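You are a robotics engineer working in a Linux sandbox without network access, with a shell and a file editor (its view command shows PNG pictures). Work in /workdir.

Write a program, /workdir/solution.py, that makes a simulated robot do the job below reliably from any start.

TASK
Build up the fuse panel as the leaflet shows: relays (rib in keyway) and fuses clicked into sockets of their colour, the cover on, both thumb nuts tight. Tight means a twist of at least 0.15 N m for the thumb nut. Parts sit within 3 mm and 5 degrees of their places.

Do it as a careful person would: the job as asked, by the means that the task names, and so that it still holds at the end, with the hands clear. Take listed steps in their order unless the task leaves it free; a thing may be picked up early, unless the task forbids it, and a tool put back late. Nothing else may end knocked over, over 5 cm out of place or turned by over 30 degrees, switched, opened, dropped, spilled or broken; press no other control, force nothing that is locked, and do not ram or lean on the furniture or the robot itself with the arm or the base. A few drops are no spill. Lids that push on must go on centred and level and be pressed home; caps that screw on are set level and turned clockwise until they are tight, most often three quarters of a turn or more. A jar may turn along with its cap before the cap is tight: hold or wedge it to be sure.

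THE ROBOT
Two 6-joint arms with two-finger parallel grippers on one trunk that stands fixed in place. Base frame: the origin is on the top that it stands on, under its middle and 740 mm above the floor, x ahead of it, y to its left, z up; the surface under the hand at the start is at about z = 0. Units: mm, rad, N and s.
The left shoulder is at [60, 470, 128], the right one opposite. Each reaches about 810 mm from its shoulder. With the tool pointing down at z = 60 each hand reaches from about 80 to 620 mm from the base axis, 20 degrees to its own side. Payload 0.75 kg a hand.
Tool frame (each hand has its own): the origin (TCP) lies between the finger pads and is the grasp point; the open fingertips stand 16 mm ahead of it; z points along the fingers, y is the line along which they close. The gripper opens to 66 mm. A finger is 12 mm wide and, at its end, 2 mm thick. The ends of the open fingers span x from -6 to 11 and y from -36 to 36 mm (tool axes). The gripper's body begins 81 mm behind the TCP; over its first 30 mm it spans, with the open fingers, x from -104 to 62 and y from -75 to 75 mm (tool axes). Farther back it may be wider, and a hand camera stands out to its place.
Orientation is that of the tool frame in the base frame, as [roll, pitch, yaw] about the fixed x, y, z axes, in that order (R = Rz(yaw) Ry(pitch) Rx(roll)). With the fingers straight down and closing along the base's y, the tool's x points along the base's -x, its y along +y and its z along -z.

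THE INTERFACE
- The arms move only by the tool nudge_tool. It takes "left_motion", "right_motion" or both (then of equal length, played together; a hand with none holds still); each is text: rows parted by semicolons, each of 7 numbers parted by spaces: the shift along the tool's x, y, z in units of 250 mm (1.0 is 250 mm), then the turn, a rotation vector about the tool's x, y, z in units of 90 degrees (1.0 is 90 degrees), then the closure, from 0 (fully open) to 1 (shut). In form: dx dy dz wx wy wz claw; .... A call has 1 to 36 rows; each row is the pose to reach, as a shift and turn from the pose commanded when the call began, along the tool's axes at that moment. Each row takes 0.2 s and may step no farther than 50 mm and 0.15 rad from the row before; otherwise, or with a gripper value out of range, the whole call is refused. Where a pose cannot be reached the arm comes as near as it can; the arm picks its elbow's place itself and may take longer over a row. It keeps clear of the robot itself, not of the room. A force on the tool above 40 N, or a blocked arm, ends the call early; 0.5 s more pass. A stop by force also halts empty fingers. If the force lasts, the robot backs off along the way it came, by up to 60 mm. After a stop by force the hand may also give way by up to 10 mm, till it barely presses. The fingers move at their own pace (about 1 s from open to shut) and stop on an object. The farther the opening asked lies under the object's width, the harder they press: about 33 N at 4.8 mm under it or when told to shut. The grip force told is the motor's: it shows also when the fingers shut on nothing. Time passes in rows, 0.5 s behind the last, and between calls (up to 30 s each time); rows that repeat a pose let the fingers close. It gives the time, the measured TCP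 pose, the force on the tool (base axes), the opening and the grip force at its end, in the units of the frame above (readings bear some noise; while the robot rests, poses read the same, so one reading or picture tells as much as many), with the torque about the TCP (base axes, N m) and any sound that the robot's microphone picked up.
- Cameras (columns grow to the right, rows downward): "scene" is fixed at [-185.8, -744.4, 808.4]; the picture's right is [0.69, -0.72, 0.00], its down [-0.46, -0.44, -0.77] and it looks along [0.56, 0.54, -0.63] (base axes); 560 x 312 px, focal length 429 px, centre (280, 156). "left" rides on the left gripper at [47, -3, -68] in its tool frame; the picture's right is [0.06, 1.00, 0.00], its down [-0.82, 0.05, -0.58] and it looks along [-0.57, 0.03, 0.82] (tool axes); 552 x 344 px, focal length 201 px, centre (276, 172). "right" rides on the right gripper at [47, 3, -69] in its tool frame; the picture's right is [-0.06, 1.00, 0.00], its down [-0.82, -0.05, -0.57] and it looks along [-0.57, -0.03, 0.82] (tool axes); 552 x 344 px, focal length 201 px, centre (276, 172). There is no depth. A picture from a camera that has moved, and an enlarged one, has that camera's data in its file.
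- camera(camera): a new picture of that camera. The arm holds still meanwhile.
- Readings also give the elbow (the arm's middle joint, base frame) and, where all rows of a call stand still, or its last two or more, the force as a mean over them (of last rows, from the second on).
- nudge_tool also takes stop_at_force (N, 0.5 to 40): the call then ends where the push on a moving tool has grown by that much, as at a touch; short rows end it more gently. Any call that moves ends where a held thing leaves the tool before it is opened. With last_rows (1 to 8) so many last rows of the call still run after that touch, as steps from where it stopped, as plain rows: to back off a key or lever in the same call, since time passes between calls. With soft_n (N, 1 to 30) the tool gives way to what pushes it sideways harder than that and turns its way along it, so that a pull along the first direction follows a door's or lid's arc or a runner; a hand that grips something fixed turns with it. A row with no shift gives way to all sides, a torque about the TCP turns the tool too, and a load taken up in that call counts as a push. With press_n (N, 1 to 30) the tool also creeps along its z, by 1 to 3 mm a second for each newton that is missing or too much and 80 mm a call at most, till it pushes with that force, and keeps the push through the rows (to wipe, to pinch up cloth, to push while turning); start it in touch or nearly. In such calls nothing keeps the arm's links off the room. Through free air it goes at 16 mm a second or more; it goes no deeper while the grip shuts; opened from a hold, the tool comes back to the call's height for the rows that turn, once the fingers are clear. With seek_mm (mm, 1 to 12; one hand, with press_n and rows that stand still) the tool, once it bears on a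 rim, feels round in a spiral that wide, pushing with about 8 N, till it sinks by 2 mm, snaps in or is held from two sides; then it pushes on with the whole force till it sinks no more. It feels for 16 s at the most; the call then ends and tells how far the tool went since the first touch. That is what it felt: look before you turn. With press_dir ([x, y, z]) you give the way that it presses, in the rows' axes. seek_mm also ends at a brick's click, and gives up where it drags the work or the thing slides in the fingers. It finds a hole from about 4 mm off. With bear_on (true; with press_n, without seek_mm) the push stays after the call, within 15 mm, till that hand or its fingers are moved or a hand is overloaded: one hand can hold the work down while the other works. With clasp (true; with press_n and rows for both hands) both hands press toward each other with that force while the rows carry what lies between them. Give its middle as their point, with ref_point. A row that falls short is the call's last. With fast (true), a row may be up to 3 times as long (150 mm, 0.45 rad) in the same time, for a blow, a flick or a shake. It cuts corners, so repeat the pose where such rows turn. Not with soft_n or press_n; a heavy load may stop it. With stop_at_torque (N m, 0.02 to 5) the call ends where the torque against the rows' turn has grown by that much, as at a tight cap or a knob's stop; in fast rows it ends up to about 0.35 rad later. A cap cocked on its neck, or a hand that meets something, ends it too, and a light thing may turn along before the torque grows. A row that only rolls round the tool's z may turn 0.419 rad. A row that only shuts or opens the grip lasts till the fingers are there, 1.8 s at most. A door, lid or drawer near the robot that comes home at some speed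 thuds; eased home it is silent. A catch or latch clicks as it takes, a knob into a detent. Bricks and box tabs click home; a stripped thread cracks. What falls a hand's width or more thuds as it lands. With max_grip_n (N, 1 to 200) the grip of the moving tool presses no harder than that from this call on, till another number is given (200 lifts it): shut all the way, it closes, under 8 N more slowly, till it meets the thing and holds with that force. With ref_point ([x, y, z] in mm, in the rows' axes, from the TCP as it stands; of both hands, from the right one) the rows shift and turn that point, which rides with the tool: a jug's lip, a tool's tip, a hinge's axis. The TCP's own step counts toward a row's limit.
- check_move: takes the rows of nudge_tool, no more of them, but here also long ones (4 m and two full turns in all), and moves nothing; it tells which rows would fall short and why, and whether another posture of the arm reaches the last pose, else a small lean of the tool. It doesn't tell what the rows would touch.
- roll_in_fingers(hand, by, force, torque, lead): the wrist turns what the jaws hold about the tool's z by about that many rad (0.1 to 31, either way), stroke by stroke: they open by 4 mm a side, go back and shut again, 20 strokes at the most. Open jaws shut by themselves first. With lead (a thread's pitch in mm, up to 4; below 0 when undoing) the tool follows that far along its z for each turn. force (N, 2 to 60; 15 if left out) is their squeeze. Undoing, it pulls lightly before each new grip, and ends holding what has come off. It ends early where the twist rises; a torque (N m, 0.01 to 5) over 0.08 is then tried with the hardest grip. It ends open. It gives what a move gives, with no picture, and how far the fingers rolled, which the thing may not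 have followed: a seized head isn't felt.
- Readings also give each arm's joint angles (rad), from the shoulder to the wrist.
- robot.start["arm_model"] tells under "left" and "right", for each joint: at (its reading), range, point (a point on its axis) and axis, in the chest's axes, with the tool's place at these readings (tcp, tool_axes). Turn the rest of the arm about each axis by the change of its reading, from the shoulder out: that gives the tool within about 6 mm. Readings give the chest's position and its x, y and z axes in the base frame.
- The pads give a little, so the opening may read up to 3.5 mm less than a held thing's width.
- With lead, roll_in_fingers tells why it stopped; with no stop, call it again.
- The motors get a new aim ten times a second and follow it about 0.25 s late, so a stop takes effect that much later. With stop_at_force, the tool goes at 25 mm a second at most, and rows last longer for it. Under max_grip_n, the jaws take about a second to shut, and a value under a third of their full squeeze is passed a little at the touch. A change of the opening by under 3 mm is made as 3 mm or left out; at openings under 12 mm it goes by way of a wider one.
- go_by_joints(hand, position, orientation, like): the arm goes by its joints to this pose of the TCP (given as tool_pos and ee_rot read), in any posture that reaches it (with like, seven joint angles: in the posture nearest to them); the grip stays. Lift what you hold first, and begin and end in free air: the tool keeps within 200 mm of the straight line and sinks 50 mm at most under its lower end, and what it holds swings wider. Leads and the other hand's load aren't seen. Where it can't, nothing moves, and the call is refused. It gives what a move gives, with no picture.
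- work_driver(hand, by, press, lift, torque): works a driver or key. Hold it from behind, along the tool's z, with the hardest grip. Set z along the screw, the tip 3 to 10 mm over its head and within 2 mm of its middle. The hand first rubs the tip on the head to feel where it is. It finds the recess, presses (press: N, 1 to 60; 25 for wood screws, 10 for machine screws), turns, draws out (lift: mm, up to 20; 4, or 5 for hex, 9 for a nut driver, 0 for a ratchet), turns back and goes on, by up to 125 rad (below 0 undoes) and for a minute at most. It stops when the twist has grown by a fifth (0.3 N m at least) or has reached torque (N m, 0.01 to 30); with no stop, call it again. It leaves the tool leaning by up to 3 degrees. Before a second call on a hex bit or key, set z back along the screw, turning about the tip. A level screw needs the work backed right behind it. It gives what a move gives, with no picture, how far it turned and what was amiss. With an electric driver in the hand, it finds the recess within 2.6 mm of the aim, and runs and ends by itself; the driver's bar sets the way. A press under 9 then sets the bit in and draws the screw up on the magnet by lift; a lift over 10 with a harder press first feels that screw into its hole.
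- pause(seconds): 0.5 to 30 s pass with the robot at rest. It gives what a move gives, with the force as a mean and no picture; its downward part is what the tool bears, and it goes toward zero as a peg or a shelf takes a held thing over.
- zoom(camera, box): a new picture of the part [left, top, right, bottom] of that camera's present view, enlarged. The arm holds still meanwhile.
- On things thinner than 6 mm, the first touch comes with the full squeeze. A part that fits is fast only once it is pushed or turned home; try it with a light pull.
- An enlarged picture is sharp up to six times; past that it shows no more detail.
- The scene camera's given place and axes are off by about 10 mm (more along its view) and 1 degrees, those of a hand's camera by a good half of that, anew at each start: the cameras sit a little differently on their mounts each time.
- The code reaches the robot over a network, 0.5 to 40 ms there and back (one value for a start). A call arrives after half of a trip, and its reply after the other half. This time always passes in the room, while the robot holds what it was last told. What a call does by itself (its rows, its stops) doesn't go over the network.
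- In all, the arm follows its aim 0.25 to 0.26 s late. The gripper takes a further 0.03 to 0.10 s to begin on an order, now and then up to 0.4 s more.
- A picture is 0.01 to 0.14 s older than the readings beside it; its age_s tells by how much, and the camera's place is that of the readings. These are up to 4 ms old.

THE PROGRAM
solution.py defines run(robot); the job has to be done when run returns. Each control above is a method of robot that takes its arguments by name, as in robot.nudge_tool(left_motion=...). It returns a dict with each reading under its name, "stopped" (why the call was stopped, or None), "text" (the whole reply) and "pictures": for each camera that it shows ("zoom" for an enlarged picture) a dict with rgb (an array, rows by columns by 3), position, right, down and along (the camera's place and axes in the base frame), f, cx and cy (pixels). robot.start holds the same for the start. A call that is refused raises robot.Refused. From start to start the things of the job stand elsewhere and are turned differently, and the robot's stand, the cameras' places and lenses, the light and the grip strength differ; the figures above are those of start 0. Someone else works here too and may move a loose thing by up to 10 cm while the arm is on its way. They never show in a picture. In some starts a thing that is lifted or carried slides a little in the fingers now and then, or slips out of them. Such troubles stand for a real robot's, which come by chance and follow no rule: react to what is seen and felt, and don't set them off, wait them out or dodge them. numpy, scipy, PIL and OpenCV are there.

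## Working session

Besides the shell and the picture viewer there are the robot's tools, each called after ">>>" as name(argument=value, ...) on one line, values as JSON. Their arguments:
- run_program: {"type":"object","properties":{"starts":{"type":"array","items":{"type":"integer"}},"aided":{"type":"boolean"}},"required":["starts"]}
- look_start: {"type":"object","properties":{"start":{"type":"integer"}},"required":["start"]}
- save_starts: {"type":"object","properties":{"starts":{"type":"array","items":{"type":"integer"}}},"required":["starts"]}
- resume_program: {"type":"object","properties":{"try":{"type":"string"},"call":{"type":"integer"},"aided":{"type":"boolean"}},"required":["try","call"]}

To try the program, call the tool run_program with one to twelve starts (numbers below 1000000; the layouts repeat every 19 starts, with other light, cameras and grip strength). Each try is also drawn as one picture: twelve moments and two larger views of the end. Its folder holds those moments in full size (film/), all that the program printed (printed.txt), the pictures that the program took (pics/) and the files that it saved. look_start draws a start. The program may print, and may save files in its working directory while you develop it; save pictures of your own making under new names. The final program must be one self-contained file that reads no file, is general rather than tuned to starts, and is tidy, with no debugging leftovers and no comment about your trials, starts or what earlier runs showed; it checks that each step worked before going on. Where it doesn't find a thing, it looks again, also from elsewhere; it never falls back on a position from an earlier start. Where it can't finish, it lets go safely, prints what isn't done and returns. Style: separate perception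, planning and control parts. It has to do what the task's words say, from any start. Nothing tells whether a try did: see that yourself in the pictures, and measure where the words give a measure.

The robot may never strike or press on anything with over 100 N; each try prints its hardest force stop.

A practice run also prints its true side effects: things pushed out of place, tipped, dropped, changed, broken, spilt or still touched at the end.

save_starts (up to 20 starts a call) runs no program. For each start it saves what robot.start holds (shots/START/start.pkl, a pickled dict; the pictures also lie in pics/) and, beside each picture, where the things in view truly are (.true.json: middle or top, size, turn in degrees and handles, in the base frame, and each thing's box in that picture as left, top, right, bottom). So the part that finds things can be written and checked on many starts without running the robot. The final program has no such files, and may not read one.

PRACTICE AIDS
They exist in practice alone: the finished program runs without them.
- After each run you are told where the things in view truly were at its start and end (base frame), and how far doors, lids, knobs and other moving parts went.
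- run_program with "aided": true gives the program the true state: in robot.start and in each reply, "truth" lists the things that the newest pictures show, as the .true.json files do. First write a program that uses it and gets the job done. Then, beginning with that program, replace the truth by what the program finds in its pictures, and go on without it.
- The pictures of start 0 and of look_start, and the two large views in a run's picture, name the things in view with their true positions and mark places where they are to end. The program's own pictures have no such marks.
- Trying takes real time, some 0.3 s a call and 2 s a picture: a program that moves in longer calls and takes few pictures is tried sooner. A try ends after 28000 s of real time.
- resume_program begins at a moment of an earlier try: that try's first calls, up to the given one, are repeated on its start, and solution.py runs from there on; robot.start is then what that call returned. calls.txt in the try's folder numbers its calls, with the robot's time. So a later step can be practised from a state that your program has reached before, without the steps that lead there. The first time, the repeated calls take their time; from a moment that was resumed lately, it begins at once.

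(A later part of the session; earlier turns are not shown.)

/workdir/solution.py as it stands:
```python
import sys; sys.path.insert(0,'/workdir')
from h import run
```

```bash
cd /workdir; cp fp.py solution.py; cat src/1_geometry.py src/2_shapes.py src/3_control.py
```

```text
"""Builds up the fuse panel: relays, fuses, cover and thumb nuts.

The file's parts are geometry, the shapes of the things, control of one arm, perception,
planning, and the job that ties them together. Units: mm, rad, N.
"""
import collections
import contextlib
import copy
import functools
import itertools

import cv2
import numpy as np
from scipy.optimize import least_squares
from scipy.spatial import ConvexHull
from scipy.spatial.transform import Rotation


# ======================================================================================
# Geometry and kinematics
# ======================================================================================

X, Y, Z = np.eye(3)
DOWN = np.diag([-1.0, 1.0, -1.0])
deg = np.radians


def rot(axis, angle):
    return cv2.Rodrigues(np.asarray(axis, float) * angle)[0]


def frame(R=None, p=None):
    T = np.eye(4)
    if R is not None:
        T[:3, :3] = R
    if p is not None:
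        T[:3, 3] = p
    return T


def inv(T):
    return frame(T[:3, :3].T, -T[:3, :3].T @ T[:3, 3])


def apply(T, points):
    return np.asarray(points) @ T[:3, :3].T + T[:3, 3]


def shifted(T, by):
    return frame(T[:3, :3], T[:3, 3] + by)


def twist(v):
    """Pose from a shift and a rotation vector."""
    return frame(rot(v[3:], 1.0), v[:3])


def rotvec(R):
    return Rotation.from_matrix(R).as_rotvec()


def untwist(T):
    return np.r_[T[:3, 3], rotvec(T[:3, :3])]


def between(A, B, share):
    turn = rotvec(A[:3, :3].T @ B[:3, :3])
    return frame(A[:3, :3] @ rot(turn, share), A[:3, 3] + share * (B[:3, 3] - A[:3, 3]))


def norm(v):
    return np.linalg.norm(v, axis=-1)


def gap(A, B):
    """Distance and angle between two poses."""
    cosine = (np.trace(A[:3, :3].T @ B[:3, :3]) - 1) / 2
    return norm(A[:3, 3] - B[:3, 3]), np.arccos(np.clip(cosine, -1, 1))


class Chain:
    """Kinematics of one arm: waist, shoulder, elbow, forearm roll, wrist pitch, wrist roll."""

    UPPER, BEND, FORE, HAND = 305.9, 0.196, 300.0, 199.75
    LOW = np.array([-2.9, -1.7, 0.36, -2.9, 0.2, -2.93])
    HIGH = np.array([2.9, 1.17, 2.65, 2.9, 2.1, 2.93])

    def __init__(self, shoulder):
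        self.shoulder = np.array(shoulder, float)

    def links(self, q):
        """A point on each joint's axis, the axes, and the tool's pose."""
        waist = rot(Z, q[0])
        elbow = self.shoulder + waist @ rot(Y, q[1] + self.BEND)[:, 2] * self.UPPER
        fore = waist @ rot(Y, q[1] + q[2])
        wrist = elbow + fore[:, 2] * self.FORE
        rolled = fore @ rot(Z, q[3])
        R = rolled @ rot(Y, q[4]) @ rot(Z, q[5])
        points = np.array([self.shoulder, self.shoulder, elbow, wrist, wrist, wrist])
        axes = np.array([Z, waist[:, 1], waist[:, 1], fore[:, 2], rolled[:, 1], R[:, 2]])
        return points, axes, frame(R, wrist + R[:, 2] * self.HAND)

    def tool(self, q):
        return self.links(q)[2]

    def jacobian(self, q):
        points, axes, T = self.links(q)
        return np.c_[np.cross(axes, T[:3, 3] - points), axes].T

    def joints(self, T):
        """The elbow-up solution; a pose out of reach gives a stretched arm."""
        w = T[:3, 3] - T[:3, 2] * self.HAND - self.shoulder
        a, b = self.UPPER, self.FORE
        elbow = np.arccos(np.clip((w @ w - a * a - b * b) / (2 * a * b), -1, 1))
        upper = np.arctan2(np.hypot(w[0], w[1]), w[2]) - np.arctan2(b * np.sin(elbow), a + b * np.cos(elbow))
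        waist = np.arctan2(w[1], w[0])
        M = (rot(Z, waist) @ rot(Y, upper + elbow)).T @ T[:3, :3]
        return np.array([waist, upper - self.BEND, elbow + self.BEND, np.arctan2(M[1, 2], M[0, 2]),
                         np.arccos(np.clip(M[2, 2], -1, 1)), np.arctan2(M[2, 1], -M[2, 0])])

    def slack(self, q):
        """How far the nearest joint is from the end of its usable range."""
        return min((q - self.LOW).min(), (self.HIGH - q).min())


# ======================================================================================
# Shapes of the things
# ======================================================================================

# The panel's frame lies in the middle of its top face, x toward the relays, y to the left.
PANEL_HEIGHT = 34.0
STUDS = np.array([[0.3, -124.0, 0.0], [0.3, 124.0, 0.0]])
POST_HEIGHT, PLATE_HEIGHT, STUD_HEIGHT = 31.5, 33.5, 43.7

# Rows in the leaflet's order: kind, x of the sockets, x of the labels, pitch, label size, colours.
ROWS = (
    ("relay", 41.3, 16.83, 44.4, (11.22, 38.3), ("blue", "white", "purple", "white", "blue")),
    ("fuse", -10.4, -23.84, 37.0, (10.3, 31.5), ("blue", "orange", "yellow", "red", "yellow", "green")),
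    ("fuse", -48.5, -61.96, 37.0, (10.3, 31.5), ("green", "red", "green", "yellow", "blue", "orange")),
)

# Shares of red, green and blue of the table top and of grey things in a balanced picture.
TABLE_SHARES, GREY_SHARES = np.float32([0.29, 0.395, 0.315]), np.float32([0.33, 0.35, 0.32])
# Hue (degrees), the saturation from which a pixel counts, and the tolerance of the hue (degrees).
HUES = {"blue": (-107, 0.11, 20), "purple": (-66, 0.07, 20), "yellow": (81, 0.13, 15), "orange": (53, 0.14, 13),
        "red": (29, 0.16, 13), "green": (171, 0.15, 25)}


class Box:
    def __init__(self, low, high, pose=np.eye(4)):
        low, high = np.array(low, float), np.array(high, float)
        self.pose = pose @ frame(p=(low + high) / 2)
        self.half = (high - low) / 2

    def at(self, pose):
        return Box(-self.half, self.half, pose @ self.pose)

    def corners(self, grown=0.0):
        return apply(self.pose, np.array(list(itertools.product((-1, 1), repeat=3))) * (self.half + grown))

    def beside(self, point):
        """How far a point lies outside the box, seen from above; negative within."""
        return (abs(apply(inv(self.pose), point)) - self.half)[:2].max()

    def skin(self, step):
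        """Points all over the surface."""
        axes = [np.linspace(-h, h, int(np.ceil(2 * h / step)) + 1) for h in self.half]
        points = np.stack(np.meshgrid(*axes), -1).reshape(-1, 3)
        return apply(self.pose, points[(abs(points) >= self.half - 1e-6).any(1)])


def bevelled(size, bevel):
    """Corners of a box with broken edges."""
    corners = np.array(list(itertools.product((-1, 1), repeat=3)))
    return np.vstack([corners * (np.array(size) / 2 - bevel * (1 - axis)) for axis in np.eye(3)])


def cylinder(radius, low, high):
    turn = np.arange(24) * np.pi / 12
    return np.array([[radius * np.cos(a), radius * np.sin(a), z] for z in (low, high) for a in turn])


class Kind:
    """The shape of a kind of thing: a convex body around its frame's origin, and trimmings on it.

    trimmings are (box, look, outward direction); rests are (turn, height, odds) for each way it can lie;
    the thing looks the same again after a turn of `period` about its own z. boxes enclose all of it,
    and `visible` are the corners of all that shows.
    """

    def __init__(self, name, body, trimmings, rests, period, boxes=None):
        self.name, self.body, self.trimmings, self.rests, self.period = name, body, trimmings, rests, period
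        self.size = np.ptp(body, axis=0)
        self.boxes = boxes or [Box(body.min(0), body.max(0))] + [box for box, _, _ in trimmings]
        self.visible = np.vstack([body] + [box.corners() for box, _, _ in trimmings])
        self.radius = norm(self.visible).max()


RACK_HEIGHT = 21.0
UP, OVER = np.eye(3), rot(X, np.pi)

# A part's z points away from its blades; a relay's x points to its rib.
FUSE = Kind("fuse", bevelled((9, 29, 21.7), 0.72),
            [(Box((-0.5, y - 4, -23.15), (0.5, y + 4, -10.85)), "metal", -Z) for y in (-8, 8)],
            [(rot(Y, np.pi / 2), 4.5, 1), (rot(X, np.pi / 2), 14.5, 0.92), (OVER, 10.85, 0.85), (UP, 23.15, 0.6)],
            np.pi)
RELAY = Kind("relay", bevelled((28, 28, 25), 1.0),
             [(Box((-8, -8.5, -23.5), (9, 8.5, -12.5)), "metal", -Z), (Box((14, -2, -12.5), (17, 2, 11.5)), "dark", X)],
             [(rot(X, np.pi / 2), 14, 1), (rot(X, -np.pi / 2), 14, 1), (rot(Y, -np.pi / 2), 14, 0.92),
              (rot(Y, np.pi / 2), 16, 0.92), (OVER, 12.5, 0.92), (UP, 23.5, 0.92)], 2 * np.pi)
# A thumb nut's frame lies in its knurled head; its hub is below.
NUT = Kind("thumb nut", cylinder(12.05, -6, 6), [(Box((-5.5, -5.5, -10), (5.5, 5.5, -6)), "dark", -Z)],
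           [(UP, 10, 1), (rot(X, np.pi / 2), 12, 0.75)], deg(15))

# The cover is clear: its frame lies in its dark handle, y along it.
COVER = Kind("cover", bevelled((14, 60, 20), 1.68), [], [(UP, 47, 1)], np.pi,
             [Box((-7, -30, -10), (7, 30, 10)), Box((-79, -140, -47), (79, 140, -10))])

# Things that only stand in the way. The leaflet is a tent.
RACKS = [Kind("rack", bevelled((*size, RACK_HEIGHT), 0), [], [(UP, RACK_HEIGHT / 2, 1)], np.pi)
         for size in ((168, 120), (260, 48))]
LEAFLET = Kind("leaflet", np.array([[x, y, z] for x, z in ((-95, 0), (95, 0), (0, 282)) for y in (-210, 210)]),
               [], [(UP, 0, 1)], np.pi,
               [Box((0, -210, 0), (60, 210, 298), frame(rot(Z, turn) @ rot(Y, 0.325), rot(Z, turn) @ [-95, 0, 0]))
                for turn in (0, np.pi)])


class Thing:
    def __init__(self, kind, colour, pose, score=0.0):
        self.kind, self.colour, self.pose, self.score = kind, colour, pose, score
        self.checked = False

    @property
    def place(self):
        return self.pose[:3, 3]

    @property
    def top(self):
        return apply(self.pose, self.kind.body)[:, 2].max()

    @property
    def rest_height(self):
        """How high its middle is when it lies on the table as it is turned now."""
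        return -min((box.corners() @ self.pose[2, :3]).min() for box in self.kind.boxes)

    def boxes(self):
        return [box.at(self.pose) for box in self.kind.boxes]

    def hulls(self, grown=0.0):
        """The corners of convex solids that together cover what the thing hides."""
        if self.kind is LEAFLET:
            return [apply(self.pose, LEAFLET.body + grown * np.sign(LEAFLET.body))]
        return [box.corners(grown) for box in self.boxes()]

    def __str__(self):
        return f"{self.colour} {self.kind.name}"


class Place:
    """Where a thing belongs on the panel: the middle of its body, and the turns in which it may sit there.

    The fingers let go of it `started` above that.
    """

    def __init__(self, name, kind, colour, middle, turns, started=0.0):
        self.name, self.kind, self.colour, self.middle, self.turns, self.started = name, kind, colour, middle, turns, started
        self.filled = self.fast = False

    def suits(self, thing):
        return thing.kind is self.kind and thing.colour == self.colour

    def seats(self, panel):
        return [panel @ frame(rot(Z, turn), self.middle) for turn in self.turns]

    def __str__(self):
        return self.name


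class Socket(Place):
    def __init__(self, row, index):
        name, x, label_x, pitch, label_size, colours = ROWS[row]
        y = (index - (len(colours) - 1) / 2) * pitch
        kind, height, turns = (RELAY, 13.0, [np.pi]) if name == "relay" else (FUSE, 10.65, [np.pi, 0])
        super().__init__(f"{colours[index]} {name} in row {row + 1}, place {index + 1} from the right",
                         kind, colours[index], np.array([x, y, height]), turns, 6.0)
        self.label, self.label_half = np.array([label_x, y, 0.0]), np.array(label_size) / 2
        self.presses = 0

    def label_box(self, panel):
        return Box((*-self.label_half, 0), (*self.label_half, 0), panel @ frame(p=self.label))


def leaflet_steps():
    """The places to be filled, grouped by the leaflet's steps."""
    rows = [[Socket(row, index) for index in range(len(ROWS[row][-1]))] for row in range(len(ROWS))]
    above = (PLATE_HEIGHT + 10) * Z
    cover = Place("cover", COVER, "dark", STUDS.mean(0) + above, [0, np.pi])
    nuts = [Place(f"{side} thumb nut", NUT, "dark", stud + above, deg(np.arange(0, 360, 15)), STUD_HEIGHT - PLATE_HEIGHT)
            for side, stud in zip(("right", "left"), STUDS)]
    return rows + [[cover], nuts]


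SOCKETS = [socket for row in leaflet_steps()[:len(ROWS)] for socket in row]


# The middle between the fingertips, in the tool's frame.
TIP = np.array([3.1, 0.0, 16.0])


def rocked(tool, way):
    """A tool pose tilted toward one finger or the other (way 1 or -1), about the blades of an upright part in it."""
    pivot = apply(tool, TIP) - 12 * Z
    return frame(rot(np.cross(Z, tool[:3, 1]), way * deg(14)), pivot) @ shifted(tool, -pivot)


def finger_sections(width):
    """Corners of one finger's cross-sections, from the tip back, in the tool's frame."""
    sections = []
    for back in (0, 3, 6, 10, 14, 19, 25, 32, 40, 50, 60, 71, 84, 97):
        low, high = max(-2.5 - 0.42 * back, -29), min(8.5 + 0.21 * back, 29)
        inner, outer = width / 2 + 0.1 * back, width / 2 + min(2.2 + 0.42 * back, 38)
        sections.append([[x, y, 16 - back] for x in (low, (low + high) / 2, high) for y in (inner, outer)])
    return np.array(sections)


HAND_BODY = (Box((-22, -75, -110), (22, 75, -81)), Box((35, -12, -105), (65, 12, -80)),
             Box((-110, -22, -150), (-55, 22, -98)), Box((-55, -38, -200), (35, 38, -110)))
HAND_SKIN = np.vstack([box.skin(16) for box in HAND_BODY])


@functools.lru_cache(maxsize=256)
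def hand_points(width, load=()):
    """Points on the gripper and on the boxes it carries, each with the room it should keep from other things."""
    finger = finger_sections(width).reshape(-1, 3)
    points = np.vstack([finger, finger * [1, -1, 1], HAND_SKIN] + [box.skin(20) for box in load])
    return points, np.clip((16 - points[:, 2]) * 0.04, 0, 4)


WIRES = Box((74, -17, -PANEL_HEIGHT), (116, 17, -4))
PANEL_BOXES = [Box((-74, -135, -PANEL_HEIGHT), (74, 135, 4.5)), WIRES]
PANEL_BOXES += [Box((-8, -8, 0), (8, 8, POST_HEIGHT), frame(p=stud)) for stud in STUDS]
PANEL_BOXES += [Box((-3.5, -3.5, 0), (3.5, 3.5, STUD_HEIGHT), frame(p=stud)) for stud in STUDS]
PANEL_BOXES += [Box((-13, -12, -PANEL_HEIGHT), (13, 12, 12 - PANEL_HEIGHT), frame(p=[0, y, 0])) for y in (-146, 146)]


def robot_boxes():
    """The camera mast at the origin and the arms' bases."""
    boxes = [Box((-28, -28, 0), (28, 28, 700), frame(rot(Y, deg(-20)), [0, 0, 60]))]
    for x, y, radius, height in ((0, 0, 51, 75), *((60, y, *size) for y in (-470, 470) for size in ((108, 25), (72, 160)))):
        slab = Box((-radius, -0.42 * radius, 0), (radius, 0.42 * radius, height))
        boxes += [slab.at(frame(rot(Z, turn), [x, y, 0])) for turn in deg([0, 45, 90, 135])]
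    return boxes


# ======================================================================================
# Control
# ======================================================================================

class Trouble(Exception):
    """A step did not work out. place is where things may have changed, if anywhere."""

    def __init__(self, what, place=None):
        super().__init__(what)
        self.place = place


class Blocked(Trouble):
    """The arm could not get to where it was sent."""
< truncated lines 369-370 >
class Arm:
    """One arm with its gripper and camera.

    Poses and joint angles are true ones: readings plus the calibrated offsets. The motors
    are aimed beyond the wanted angles to make up for sag and friction. load is the thing
    in the fingers, with its pose in the tool's frame.
    """

    STIFFNESS = np.array([43.0, 265.0, 227.0, 78.0, 37.0, 10.4])
    CLOSE_ENOUGH = np.array([0.7, 0.8, 1.0, 2.0, 2.0, 4.0]) / 1000
    FULL_WIDTH = 66.0
    NOTHING_THERE = 9.5
    STROKE = 5.1

    def __init__(self, robot, side):
        self.robot, self.side = robot, side
        self.sign = 1 if side == "left" else -1
        self.reading = robot.start
        self.chain = Chain(np.array(self.reading["chest position"]) + [60, self.sign * 470, 0])
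        self.home = np.array([self.sign * 0.25, -0.55, 1.75, 0.0, 1.7, 0.0])
        self.offsets = np.zeros(6)
        self.mount_error = np.zeros(6)
        self.mount = inv(self.read_pose()) @ camera_frame(robot.start["pictures"][side])
        self.gains = table_gains(robot.start["pictures"][side]["rgb"])
        self.lens = View(robot.start["pictures"][side], np.eye(4), self.gains)
        self.aim = self.read_joints()
        self.closure = 0.0
        self.heard = []
        self.load = None

    # ---- readings

    def read_pose(self):
        R = Rotation.from_euler("xyz", self.reading[self.side + "_ee_rot"]).as_matrix()
        return frame(R, self.reading[self.side + "_tool_pos"])

    def read_joints(self):
        signs = [-self.sign, 1, 1, -self.sign, 1, -self.sign]
        told = np.delete(self.reading[self.side + "_joint angles"], 2) * signs
        return (told + self.chain.joints(self.read_pose())) / 2

    @property
    def q(self):
        return self.read_joints() + self.offsets

    @property
    def pose(self):
        return self.chain.tool(self.q)

    @property
    def width(self):
        return self.reading[self.side + "_width"]

    @property
    def force(self):
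        return np.array(self.reading[self.side + "_wrist_force"])

    @property
    def touching(self):
        return self.force[2] > 9 or norm(self.force) > 16

    @property
    def clicked(self):
        return any("snap" in sound for sound in self.heard)

    @property
    def hand(self):
        return hand_points(self.width, tuple(self.load.boxes()) if self.load else ())

    def camera_pose(self, q):
        return self.chain.tool(q) @ self.mount @ twist(self.mount_error)

    def ask(self, control, **arguments):
        try:
            return control(**arguments)
        except self.robot.Refused as refusal:
            raise Trouble(f"the robot refused a call ({refusal})") from None

    def call(self, control, **arguments):
        """Use one of the robot's controls, and take note of its readings."""
        self.reading = self.ask(control, **arguments)
        if self.reading.get("heard"):
            self.heard.append(str(self.reading["heard"]))

    def wait(self):
        self.call(self.robot.pause, seconds=0.5)

    # ---- rows

    def play(self, q):
        """Per joint: the aim's lead that balances the arm's weight, and the friction's dead band."""
        lever = abs(np.sin(q[1] + self.chain.BEND)) * 5.2 + 3.4
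        tilt = np.sin(q[3]) * np.sin(q[4]) * np.sin(q[1] + q[2])
        centre = np.array([0, -2.3 * lever, -9, 4 * tilt, 0, 0])
        band = np.array([2.5, 3.5 + lever, 7, 3, 3, 2])
        return centre / 1000, band / 1000

    def guess_aim(self):
        """Assume that the motors aim where the arm stands, as they do after the robot has ended a move by itself."""
        q = self.read_joints()
        self.aim = q + self.play(q)[0]

    def resync(self):
        """Give the motors an absolute aim where the arm stands, so that rows start from a known pose."""
        self.guess_aim()
        T = self.chain.tool(self.aim)
        with contextlib.suppress(Trouble):
            self.call(self.robot.go_by_joints, hand=self.side, like=self.reading[self.side + "_joint angles"],
                      position=T[:3, 3].tolist(), orientation=Rotation.from_matrix(T[:3, :3]).as_euler("xyz").tolist())

    def send(self, aims, **options):
        """Play one row for each aim (joint angles as read). False if the robot ended the move early."""
        for first in range(0, len(aims), 36):
            batch = aims[first:first + 36]
            back = inv(self.chain.tool(self.aim))
            rows = [untwist(back @ self.chain.tool(q)) / ([250] * 3 + [np.pi / 2] * 3) for q in batch]
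            text = ";".join(" ".join(f"{v:.6f}" for v in (*row, self.closure)) for row in rows)
            self.call(self.robot.nudge_tool, **{self.side + "_motion": text}, **options)
            self.aim = batch[-1]
            short = self.reading["stopped"] or "as far as" in self.reading["text"]
            if short:
                self.guess_aim()
            if self.load and self.width < 4:
                lost, self.load = self.load, None
                raise Trouble(f"the {lost} slipped from the fingers", self.pose[:3, 3])
            if short:
                return False
        return True

    def spread(self, aims, pace):
        """Fill in aims so that no row is longer than pace (mm) or turns too far."""
        rows, last = [], self.aim
        for q in aims:
            count = 1
            while True:
                steps = [last + (q - last) * k / count for k in range(count + 1)]
                poses = [self.chain.tool(s) for s in steps]
                worst = max(max(d / pace, a / min(0.14, pace / 100)) for d, a in map(gap, poses, poses[1:]))
                if worst <= 1:
                    break
                count = max(count + 1, int(count * worst))
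            rows += steps[1:]
            last = q
        return rows

    # ---- moves

    def follow(self, path, pace=45.0):
        """Go through true joint angles, leading each joint by its play."""
        aims, last = [], self.q
        for q in path:
            centre, band = self.play(q)
            aims.append(q - self.offsets + centre + band * np.clip((q - last) / 0.002, -1, 1))
            last = q
        return self.send(self.spread(aims, pace))

    def line(self, goal, pace=20.0):
        """Go straight to a pose."""
        start = self.pose
        length, angle = gap(start, goal)
        count = int(max(length / min(pace, 12), angle / 0.06)) + 1
        return self.follow([self.chain.joints(between(start, goal, (k + 1) / count)) for k in range(count)], pace)

    def correct(self, goal, gain=0.7):
        """One step of closed-loop control toward a nearby pose."""
        now = self.read_joints()
        error = self.chain.joints(goal) - self.q
        centre, band = self.play(now)
        way, lead = np.sign(error), self.aim - now
        edge = centre + way * band * 0.8
        lead = np.where(way * (lead - edge) > 0, lead, edge)
        aim = np.where(abs(error) > self.CLOSE_ENOUGH, now + lead + gain * error, self.aim)
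        return self.send(self.spread([aim], 8.0))

    def settle(self, goal, within=0.8, tries=8):
        """Come to rest at a nearby pose in free air, giving up at a touch; returns the distance left."""
        for done in range(tries):
            distance, angle = gap(self.pose, goal)
            if max(distance, np.degrees(angle)) < within * (1 + done / 8) or self.touching or not self.correct(goal):
                break
        return gap(self.pose, goal)[0]

    def pushing(self, q, force):
        """The aim with which the tool, held up at the joint angles q, pushes with a force vector."""
        torque = self.chain.jacobian(q)[:3].T @ np.asarray(force, float) / 1000
        return q - self.offsets + self.play(q)[0] + torque / self.STIFFNESS

    def press(self, at, force, pace=4.0):
        return self.send(self.spread([self.pushing(self.chain.joints(at), force)], pace))

    def drag(self, shift, force):
        """Go straight along a shift while pushing with a force vector."""
        start, last, aims = self.pose, self.q, []
        for share in np.linspace(0, 1, int(norm(shift) / 4) + 2)[1:]:
            q = self.chain.joints(shifted(start, share * shift))
            aims.append(self.pushing(q, force) + self.play(q)[1] * np.clip((q - last) / 0.002, -1, 1))
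            last = q
        return self.send(self.spread(aims, 8.0))

    def click(self, top):
        """From above, press harder and harder on a part whose top is near a pose, until it clicks.

        Returns how far below that pose the fingertips got.
        """
        depth = lambda: top[2, 3] - self.pose[2, 3]
        self.line(shifted(top, 8 * Z))
        self.settle(shifted(top, 7 * Z), 1.0, 3)
        self.heard.clear()
        self.line(shifted(top, -3 * Z), 8)
        for force in (12, 21, 28, 33, 37, 41):
            if not self.clicked and depth() < self.NOTHING_THERE:
                self.press(shifted(top, -depth() * Z), -force * Z)
        self.relax()
        return depth()

    def seek(self, force):
        """Feel round for a hole under the load, and push it in."""
        still = ";".join([f"0 0 0 0 0 0 {self.closure}"] * 3)
        self.call(self.robot.nudge_tool, press_n=force, seek_mm=3, **{self.side + "_motion": still})
        self.resync()

    def roll(self, angle, force, **options):
        """Turn the wrist while pushing with a force vector; False if that ended early."""
        aim, count = self.pushing(self.q, force), int(abs(angle) / 0.3) + 1
        aim[5] = self.aim[5]
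        self.send(self.spread([aim], 4.0))
        return self.send([aim + np.eye(6)[5] * angle * (k + 1) / count for k in range(count)], **options)

    def withstands(self, torque):
        """Whether a nut between the fingers bears that much clockwise twist, once it has been turned on with it."""
        self.resync()
        self.grip(0)
        for _ in range(22):
            self.send([self.aim + np.eye(6)[5] * 0.015])
            if self.width > 4 and abs(self.reading[self.side + "_ft_torque"][2]) > torque:
                return True
        return False

    def work_loose(self):
        """Draw the load up with a light pull, rocking it if it sits tight; False if it does not come out."""
        start, tight = self.pose, False
        for stroke in range(30):
            risen = (apply(self.pose, TIP) - apply(start, TIP))[2]
            if risen > 28:
                return True
            self.press(rocked(shifted(start, risen * Z), tight * (-1) ** stroke), 11 * Z, 8.0)
            tight |= self.force[2] < -6
        return False

    def relax(self):
        self.press(self.pose, np.zeros(3))

    def grip(self, width, force=200):
        """Open or shut the fingers to a width; zero squeezes, at most with the force."""
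        self.closure, self.load = float(np.clip(1 - width / self.FULL_WIDTH, 0, 1)), None
        self.send([self.aim] * 2, max_grip_n=force)

    def rise(self, height, pace=20.0):
        """Go straight up, as far as the joints allow; False if the hand was held back."""
        steps = [self.chain.joints(shifted(self.pose, h * Z)) for h in np.linspace(0, height, int(height / 12) + 2)]
        return self.follow([np.clip(q, self.chain.LOW - 0.1, self.chain.HIGH + 0.1) for q in steps[1:]], pace)

    # ---- camera

    def picture(self, box):
        picture = self.ask(self.robot.zoom, camera=self.side, box=[float(v) for v in box])["pictures"]["zoom"]
        read = self.chain.joints(camera_frame(picture) @ inv(self.mount))
        view = View(picture, self.camera_pose(read + self.offsets), self.gains)
        view.arm, view.read, view.tool, view.width = self, read, self.chain.tool(read + self.offsets), self.width
        return view

    def view(self, points=None, margin=0.0, hide_fingers=True):
        """A picture of the hand camera, enlarged to the given points plus a margin (mm) if there are any."""
        if points is None:
            view = self.picture([0, 0, *self.lens.size])
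        else:
            view = self.picture(self.lens.box_around(apply(inv(self.camera_pose(self.q)), points), margin))
        if hide_fingers:
            view.hide_fingers()
        return view

    def panorama(self):
        """Two enlarged pictures that cover the clear upper half of the camera's view."""
        width, height = self.lens.size / 2
        views = [self.picture([left, 0, left + width, height]) for left in (0.1 * width, 0.9 * width)]
        for view in views:
            view.hide_fingers()
        return views


class Fitting:
    """Moves that join the load of an arm to a seat. Heights are those of the load over the seat."""

    def __init__(self, arm, seat):
        self.arm, self.seat, self.grip = arm, seat, arm.load.pose

    def at(self, height):
        return shifted(self.seat, height * Z) @ inv(self.grip)

    @property
    def height(self):
        return (inv(self.seat) @ self.arm.pose @ self.grip)[2, 3]

    def come_down(self, clear, to):
        """Come to rest at a height that is clear, then go straight down."""
        self.arm.line(self.at(clear + 1))
        self.arm.settle(self.at(clear), 0.5)
        self.arm.line(self.at(to), 5)

    def find_way_in(self, clear, depth, force, strays):
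        """Come down over the seat, or beside it by one of the strays, till a light push sinks the load below a depth."""
        aimed = self.seat
        for stray in [np.zeros(6)] + [side * np.array(stray) for stray in strays for side in (1, -1)]:
            self.seat = aimed @ twist(stray)
            self.come_down(clear, depth - 1.5)
            self.arm.press(self.at(self.height), -force * Z)
            if self.height < depth:
                return True
        return False

    def push_in(self):
        """Push a part into its socket till it is well started; False if it does not go in."""
        if self.find_way_in(18, 10.3, 9, [(0, 1.6, 0, 0, 0, 0)]):
            for force in (16, 22, 26):
                if self.height > 6:
                    self.arm.press(self.at(self.height), -force * Z)
        self.arm.relax()
        return -3 < self.height < 7

    def lower_onto_studs(self):
        """Lower the cover over the studs; False if it does not come down."""
        if self.find_way_in(16, 9.5, 4, [(2, 0, 0, 0, 0, 0), (0, 2, 0, 0, 0, 0), (0, 0, 0, 0, 0, deg(1))]):
            self.arm.line(self.at(0), 5)
            self.arm.press(self.at(self.height), -8 * Z)
        self.arm.relax()
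        return self.height < 2.5

    def start_thread(self):
        """Set a nut on its stud and turn it; True if it then stands a pull."""
        self.come_down(5, -0.5)
        self.arm.seek(9)
        for angle in (1.0, self.arm.STROKE - 1.0):
            self.arm.roll(angle, -9 * Z)
        before = self.height
        self.arm.press(self.arm.pose, 14 * Z)
        holds = self.height < before + 1.0
        self.arm.relax()
        if not holds:
            self.arm.roll(-self.arm.STROKE, 0 * Z)
        return holds
```

```bash
cd /workdir; sed -n 1,380p src/4_perception.py
```

```text
# ======================================================================================
# Perception
# ======================================================================================

def camera_frame(picture):
    U, _, V = np.linalg.svd(np.column_stack([picture["right"], picture["down"], picture["along"]]))
    return frame(U @ V, picture["position"])


def chroma(rgb):
    return (rgb + 2) / (rgb.sum(-1, keepdims=True) + 6)


def table_gains(rgb):
    """Channel gains that give the green table top its reference hue."""
    rgb = rgb.astype(np.float32)
    shares = chroma(rgb)
    red, green, blue = np.moveaxis(shares, -1, 0)
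    table = (green > red + 0.04) & (green > blue) & (red > 0.22) & (rgb.sum(-1) > 200)
    if table.sum() < 500:
        return np.ones(3, np.float32)
    return (TABLE_SHARES / np.median(shares[table], 0)).astype(np.float32)


def ramp(value, zero, one):
    return np.clip((value - zero) / (one - zero), 0, 1)


def tint(rgb):
    """Hue and saturation as the angle and the length of a complex number."""
    red, green, blue = np.moveaxis(chroma(rgb) - GREY_SHARES, -1, 0)
    return (red - green) * np.float32(0.707) + (red + green - 2 * blue) * np.complex64(0.408j)


def greyness(rgb):
    """1 for grey or white pixels, 0 for the table top and for coloured ones."""
    t = tint(rgb)
    return ramp(-t.real, 0.04, 0.018) * ramp(abs(t), 0.09, 0.05)


def likeness(rgb, colour, vivid=1.0):
    """How well each pixel matches a colour, from 0 to 1; with vivid below 1, paler shades count too."""
    if colour == "table":
        t = tint(rgb)
        return ramp(-t.real, 0.026, 0.042) * ramp(abs(t), 0.17, 0.13) * ramp(rgb.max(-1), 35, 55)
    if colour == "white":
        return greyness(rgb) * ramp(rgb.min(-1), 70, 120)
    if colour == "dark":
        return np.maximum(greyness(rgb) * ramp(rgb.max(-1), 135, 100), ramp(rgb.max(-1), 55, 35))
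    hue, least, tolerance = HUES[colour]
    t = tint(rgb) * np.complex64(np.exp(-1j * deg(hue)))
    return (ramp(t.real, 0.65 * least * vivid, 1.35 * least * vivid) * ramp(rgb.max(-1), 20, 40)
            * ramp(abs(np.angle(t, deg=True)), tolerance + 5, tolerance - 5))


def disc(diameter):
    return cv2.getStructuringElement(cv2.MORPH_ELLIPSE, (int(diameter) | 1,) * 2)


def patches(rgb, colour, scale):
    """The likeness to a colour, with the print on coloured parts filled in; scale is in pixels a mm."""
    plain = likeness(rgb, colour).astype(np.float32)
    return cv2.morphologyEx(plain, cv2.MORPH_CLOSE, disc(6 * scale)) if colour in HUES else plain


def contrast(rgb, colour):
    """An image whose value falls outward across the outline of a thing of that colour."""
    return -np.log(rgb.max(-1) + 10) if colour == "dark" else likeness(rgb, colour)


def sample(image, uv):
    uv = uv.astype(np.float32)
    return cv2.remap(image, uv[..., 0], uv[..., 1], cv2.INTER_LINEAR, borderMode=cv2.BORDER_REPLICATE)


class View:
    """A picture, balanced on the table's colour and brightness, and the pinhole camera that took it."""

    def __init__(self, picture, pose, gains):
        self.rgb = picture["rgb"].astype(np.float32) * gains
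        coarse = self.rgb[::6, ::6]
        table = likeness(coarse, "table") > 0.8
        if table.mean() > 0.05:
            self.rgb *= np.clip(160 / np.median(coarse[table][:, 1]), 0.6, 1.8)
        self.f = picture["f"]
        self.centre = np.array([picture["cx"], picture["cy"]]) - 0.5
        self.size = np.array(self.rgb.shape[1::-1])
        self.pose = pose
        self.clear = np.ones(self.rgb.shape[:2], np.float32)

    @property
    def eye(self):
        return self.pose[:3, 3]

    def depth(self, points):
        return (points - self.eye) @ self.pose[:3, 2]

    def pixels(self, points):
        local = apply(inv(self.pose), points)
        return self.centre + self.f * local[..., :2] / np.maximum(local[..., 2:], 1e-3)

    def holds(self, uv, border=0):
        return ((uv >= border) & (uv <= self.size - 1 - border)).all(-1)

    def rays(self, uv):
        slope = (np.asarray(uv, float) - self.centre) / self.f
        return np.concatenate([slope, np.ones_like(slope[..., :1])], -1) @ self.pose[:3, :3].T

    def on_level(self, uv, height):
        rays = self.rays(uv)
        return self.eye + rays * (height - self.eye[2]) / np.minimum(rays[..., 2:], -1e-3)

    def paint(self, image, corners, value):
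        """Fill the silhouette of a convex solid."""
        corners = corners[self.depth(corners) > 5]
        if len(corners) > 2:
            hull = cv2.convexHull(np.round(np.clip(self.pixels(corners), -1e4, 1e4) * 16).astype(np.int32))
            cv2.fillConvexPoly(image, hull, value, cv2.LINE_8, 4)

    def hide(self, corners):
        """Leave out of account what a convex solid covers."""
        self.paint(self.clear, corners, 0)

    def without(self, hulls):
        """A copy in which the given convex solids are hidden too."""
        view = copy.copy(self)
        view.clear = self.clear.copy()
        for corners in hulls:
            view.hide(corners)
        return view

    def hide_fingers(self):
        sections = finger_sections(self.width)
        for side, (a, b) in itertools.product((-1, 1), zip(sections, sections[1:])):
            self.hide(apply(self.tool, np.vstack([a, b]) * [1, side, 1]))

    def spotlight(self, point, radius, cell):
        """The surroundings of a point as a camera turned toward it would see them, at cell mm a pixel."""
        spot = copy.copy(self)
        toward = (point - self.eye) / norm(point - self.eye)
        across = np.cross(self.pose[:3, 1], toward)
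        across /= norm(across)
        spot.pose = frame(np.column_stack([across, np.cross(toward, across), toward]), self.eye)
        half, spot.cell = int(radius / cell), cell
        spot.f, spot.centre, spot.size = norm(point - self.eye) / cell, np.array([half, half]), np.full(2, 2 * half + 1)
        uv = self.pixels(self.eye + spot.rays(np.stack(np.meshgrid(*map(np.arange, spot.size)), -1)))
        shrink = min(int(self.f / spot.f) | 1, 9)
        spot.rgb = sample(cv2.blur(self.rgb, (shrink, shrink)), uv)
        spot.clear = sample(self.clear, uv) * self.holds(uv)
        return spot

    def shows(self, point, radius=22):
        """The share of a point's surroundings that is in the picture and not hidden."""
        return self.spotlight(point, radius, 3.0).clear.mean() if self.depth(point) > 30 else 0.0

    def box_around(self, points, margin):
        """The part of the picture, of the picture's own shape, that holds the points."""
        uv = np.atleast_2d(self.pixels(points))
        pad = margin * self.f / max(np.mean(self.depth(points)), 20)
        low, high = np.clip(uv.min(0) - pad, 0, self.size), np.clip(uv.max(0) + pad, 0, self.size)
        span = self.size * np.clip(((high - low) / self.size).max(), 1 / 6, 1)
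        corner = np.clip((low + high - span) / 2, 0, self.size - span)
        return [float(v) for v in (*corner, *(corner + span))]


# ---- fitting an outline to the edges in pictures

def find_steps(image, uv, outward, reach):
    """Along each outward normal: the offset and the height of the nearest strong fall in the image."""
    span = int(np.ceil(reach.max())) + 3
    t = np.arange(-span, span + 1.0)
    along = outward[:, None, ::-1] * [1, -1]
    line = uv[:, None] + t[None, :, None] * outward[:, None]
    profile = sum(sample(image, line + side * along) for side in (-1.2, 0, 1.2)) / 3
    fall = (profile[:, :-4] + 2 * profile[:, 1:-3] - 2 * profile[:, 3:-1] - profile[:, 4:]) / 3
    t = t[2:-2]
    peak = np.zeros(fall.shape, bool)
    peak[:, 1:-1] = (fall[:, 1:-1] >= fall[:, :-2]) & (fall[:, 1:-1] > fall[:, 2:])
    merit = fall * peak * np.exp(-0.5 * (t / reach[:, None]) ** 2) * (abs(t) <= reach[:, None])
    best, rows = np.clip(merit.argmax(1), 1, len(t) - 2), np.arange(len(uv))
    a, b, c = fall[rows, best - 1], fall[rows, best], fall[rows, best + 1]
    offset = t[best] + np.clip(0.5 * (a - c) / np.minimum(a - 2 * b + c, -1e-6), -0.5, 0.5)
    return offset, np.where(merit[rows, best] > 0, b, 0)


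def edge_planes(view, image, pose, outline, reach, least):
    """Matches outline points to edges. Gives the points, their planes through the eye, and how many were tried."""
    points, tangents, outward = outline
    placed = apply(pose, points)
    uv = view.pixels(placed)
    along = view.pixels(apply(pose, points + 0.1 * tangents)) - uv
    normal = along[:, ::-1] * [1, -1] / (norm(along)[:, None] + 1e-9)
    out = view.pixels(apply(pose, points + 0.1 * outward)) - uv
    normal *= np.where((out * normal).sum(1) < 0, -1, 1)[:, None]
    seen = view.holds(uv, 3) & (view.depth(placed) > 20) & (sample(view.clear, uv[None])[0] > 0.9)
    if not seen.any():
        return np.zeros((0, 3)), np.zeros((0, 4)), 0
    points, uv, normal = points[seen], uv[seen], normal[seen]
    offset, height = find_steps(image, uv, normal, np.clip(reach * view.f / view.depth(placed[seen]), 2, 60))
    edge = uv + offset[:, None] * normal
    planes = np.c_[normal, -((edge - view.centre) * normal).sum(1) / view.f] @ view.pose[:3, :3].T
    planes /= norm(planes)[:, None]
    found = height > least
    return points[found], np.c_[planes, -planes @ view.eye][found], int(seen.sum())


class Fit:
    """The pose near `guess` at which an outline lies on the edges of one or more pictures.

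    layers are pairs of a view and an image whose value falls outward across the outline;
    outline(view, pose) gives points, tangents and outward directions in the thing's frame;
    prior is the information that holds the pose at the guess.
    """

    def __init__(self, layers, outline, guess, reaches, prior, least):
        pose = guess.copy()
        for reach in reaches:
            found = [edge_planes(view, image, pose, outline(view, pose), reach, least) for view, image in layers]
            points, planes = np.vstack([f[0] for f in found]), np.vstack([f[1] for f in found])
            for round_ in range(4):
                miss = (apply(pose, points) * planes[:, :3]).sum(1) + planes[:, 3]
                local = planes[:, :3] @ pose[:3, :3]
                J = np.c_[local, np.cross(points, local)]
                scale = max(0.15, reach / 2 / (1 + round_))
                weight = 1 / (1 + (miss / scale) ** 2) ** 2 / max(scale, 0.3) ** 2
                self.information = (J * weight[:, None]).T @ J
                pull = J.T @ (weight * miss) + prior @ untwist(inv(guess) @ pose)
                pose = pose @ twist(-np.linalg.solve(self.information + prior, pull))
        self.pose = pose
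        self.matched = int((abs(miss) < max(0.4, 0.6 * reaches[-1])).sum())
        self.share = self.matched / max(sum(f[2] for f in found), 1)


# ---- things of a known shape

def silhouette(corners, step=1.5):
    """The outline function of a convex solid."""
    def outline(view, pose):
        ring = corners[cv2.convexHull(view.pixels(apply(pose, corners)).astype(np.float32), returnPoints=False)[:, 0]]
        rows = []
        for a, b in zip(ring, np.roll(ring, 1, 0)):
            count = int(norm(b - a) / step)
            rows += [(a + (b - a) * (k + 0.5) / count, b - a) for k in range(count)]
        points, tangents = (np.array(column) for column in zip(*rows))
        return points, tangents / norm(tangents)[:, None], (points - corners.mean(0)) / 10
    return outline


def evidence(spot, colour):
    """Per pixel of a spotlight: how like the body's colour, metal and something dark it is, and whether it counts."""
    body = patches(spot.rgb, colour, 1 / spot.cell)
    grey = greyness(spot.rgb) * (1 - body * (colour in HUES))
    maps = [body, grey, likeness(spot.rgb, "dark"), np.ones_like(spot.clear)]
    return (np.stack(maps, -1) * spot.clear[..., None]).astype(np.float32)


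# Rows: elsewhere, body, metal, dark trimming, around the metal, around the body, faces that mirror the table.
TEMPLATE_WEIGHTS = np.float32([[0, 0, 0, 0], [1, 0, 0, -0.45], [0, 0.7, 0, -0.3], [0, 0, 1.5, -0.6],
                               [-0.3, -0.25, 0, 0], [-0.7, 0, 0, 0], [0.4, 0, 0, -0.1]])


def template(view, kind, pose, rim):
    """Per pixel, what the evidence counts if the thing is at that pose."""
    label = np.zeros(view.size[::-1], np.uint8)
    eye = apply(inv(pose), view.eye)
    front = [(eye - box.pose[:3, 3]) @ outward > -abs(box.half @ outward) for box, _, outward in kind.trimmings]
    grazed = [side for side in (X, -X, Y, -Y, Z, -Z) if 0 < eye @ side - abs(side) @ kind.size / 2 < 0.4 * norm(eye)]
    for layer in (False, None, True):
        if layer is None:
            view.paint(label, apply(pose, kind.body), 1)
            for side in grazed:
                view.paint(label, apply(pose, kind.body[kind.body @ side > abs(side) @ kind.size / 2 - 0.1]), 6)
        for (box, look, _), in_front in zip(kind.trimmings, front):
            if layer is not None and in_front == layer:
                view.paint(label, apply(pose, box.corners()), 2 if look == "metal" else 3)
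    brush = np.ones((2 * rim + 1,) * 2, np.uint8)
    for inside, around in (([2], 4), ([1, 6], 5)):
        label[(cv2.dilate(np.uint8(np.isin(label, inside)), brush) > 0) & (label == 0)] = around
    return TEMPLATE_WEIGHTS[label]


def level_prior(pose, height, tilt):
    """Information that holds a thing at its height and level, each within the given spread."""
    up = pose[2, :3]
    prior = np.eye(6) * 1e-3
    prior[:3, :3] += np.outer(up, up) / height ** 2
    prior[3:, 3:] += (np.eye(3) - np.outer(up, up)) / tilt ** 2
    return prior


def fit_thing(views, thing, prior, reaches=(3, 1.5, 0.8)):
    layers = [(view, cv2.GaussianBlur(contrast(view.rgb, thing.colour), (0, 0), 0.8)) for view in views]
    return Fit(layers, silhouette(thing.kind.body), thing.pose, reaches, prior, 0.2)


def agreement(view, thing, cell=0.5):
    """The area (mm2) that speaks for the thing at its pose, and its share of the most there could be."""
    spot = view.spotlight(thing.place, thing.kind.radius + 5, cell)
    weights = template(spot, thing.kind, thing.pose, int(2.5 / cell))
    seen = (weights * evidence(spot, thing.colour)).sum()
    return seen * cell ** 2, seen / max(np.maximum(weights.sum(-1), 0).sum(), 1)


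class Matcher:
    """Slides the templates of a kind of thing over the surroundings of a point."""

    def __init__(self, view, point, colour, kind, leeway):
        self.kind = kind
        self.wide, self.narrow = (view.spotlight(point, kind.radius + 5 + extra, 1.0) for extra in (leeway, 0))
        self.maps = evidence(self.wide, colour)

    def match(self, pose):
        """For the thing at a pose on the line of sight: the best score, and the pose shifted there on its level."""
        scores = cv2.matchTemplate(self.maps, template(self.narrow, self.kind, pose, 3), cv2.TM_CCORR)
        _, score, _, corner = cv2.minMaxLoc(scores)
        return score, frame(pose[:3, :3], self.wide.on_level(self.narrow.centre + corner, pose[2, 3]))


def settle_on_edges(view, thing):
    """Refine the pose of a thing that rests on a level; returns the area that speaks for it."""
    spot = view.spotlight(thing.place, thing.kind.radius + 12, 0.33)
    thing.pose = fit_thing([spot], thing, level_prior(thing.pose, 0.15, 0.01), (4, 2, 1)).pose
    area, thing.score = agreement(view, thing)
    return area


def relay_print():
    """The two lines printed on a relay's top, at two pixels a mm. The rib lies below them."""
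    lines = []
    for words in ("12 V", "40 A"):
        ink = cv2.putText(np.zeros((200, 500), np.uint8), words, (30, 150), cv2.FONT_HERSHEY_SIMPLEX, 4, 255, 18)
        x, y, width, height = cv2.boundingRect(ink)
        lines.append(np.pad(cv2.resize(ink[y:y + height, x:x + width], (32, 12), interpolation=cv2.INTER_AREA), 2))
    return cv2.GaussianBlur(np.float32(np.vstack(lines)), (0, 0), 1.0)


RELAY_PRINT = relay_print()


def read_print(view, thing):
    """Turn a relay about its z as its print tells. Returns how well that shows, or None if its top is not in plain view."""
    top = apply(thing.pose, thing.kind.size / 2 * Z)
    facing = (view.eye - top) @ thing.pose[:3, 2] / norm(view.eye - top)
    if thing.kind is not RELAY or facing < 0.08 or view.shows(top, 10) < 0.9:
        return None
    spot, steps = view.spotlight(top, 18, min(0.5, 1.5 * facing)), np.arange(-11.5, 12, 0.5)
    face = np.stack(np.meshgrid(steps, steps, [0], indexing="ij"), -1)[:, :, 0]
    ink = sample(spot.rgb[..., 1], spot.pixels(top + face @ thing.pose[:3, :3].T)) * (-1 if thing.colour == "white" else 1)
    ink = cv2.GaussianBlur(ink, (0, 0), 0.8) - cv2.GaussianBlur(ink, (0, 0), 8)
    matches = [cv2.matchTemplate(ink, np.rot90(RELAY_PRINT, k).copy(), cv2.TM_CCOEFF_NORMED).max() for k in range(4)]
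    if max(matches) > 0.68:
        thing.pose = thing.pose @ frame(rot(Z, np.argmax(matches) * np.pi / 2))
    return max(matches) if facing > 0.45 else None


def rests_along(view, point, kind, supports):
    """The ways a thing can rest on the line of sight to a point, on the table or on one of the supports."""
    uv = view.pixels(point)
    for R, height, odds in kind.rests:
        middle = view.on_level(uv, height)
        if all(support.beside(middle) > -5 for support in supports):
            yield R, middle, odds
        for support in supports:
            sunk = kind.size[2] / 2 if R is UP else height
            middle = view.on_level(uv, support.corners()[:, 2].max() + sunk)
            if support.beside(middle) < (12 if R is UP else 3):
                yield R, middle, 0.95 if R is UP else min(odds, 0.92)


def locate(view, point, colour, kinds, supports=()):
    """The thing of that colour and of one of the kinds that best explains the view near a point, or None."""
    found = []
    for kind in kinds:
        matcher = Matcher(view, point, colour, kind, 16)
        for R, middle, odds in rests_along(view, point, kind, supports):
            yaws = np.arange(0, kind.period if abs(R[2, 2]) > 0.9 else 2 * np.pi, deg(15))
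            best = sorted((matcher.match(frame(rot(Z, yaw) @ R, middle)) for yaw in yaws), key=lambda one: -one[0])
            found += [(score * odds, odds, Thing(kind, colour, pose)) for score, pose in best[:3 if odds == 1 else 1]]
```

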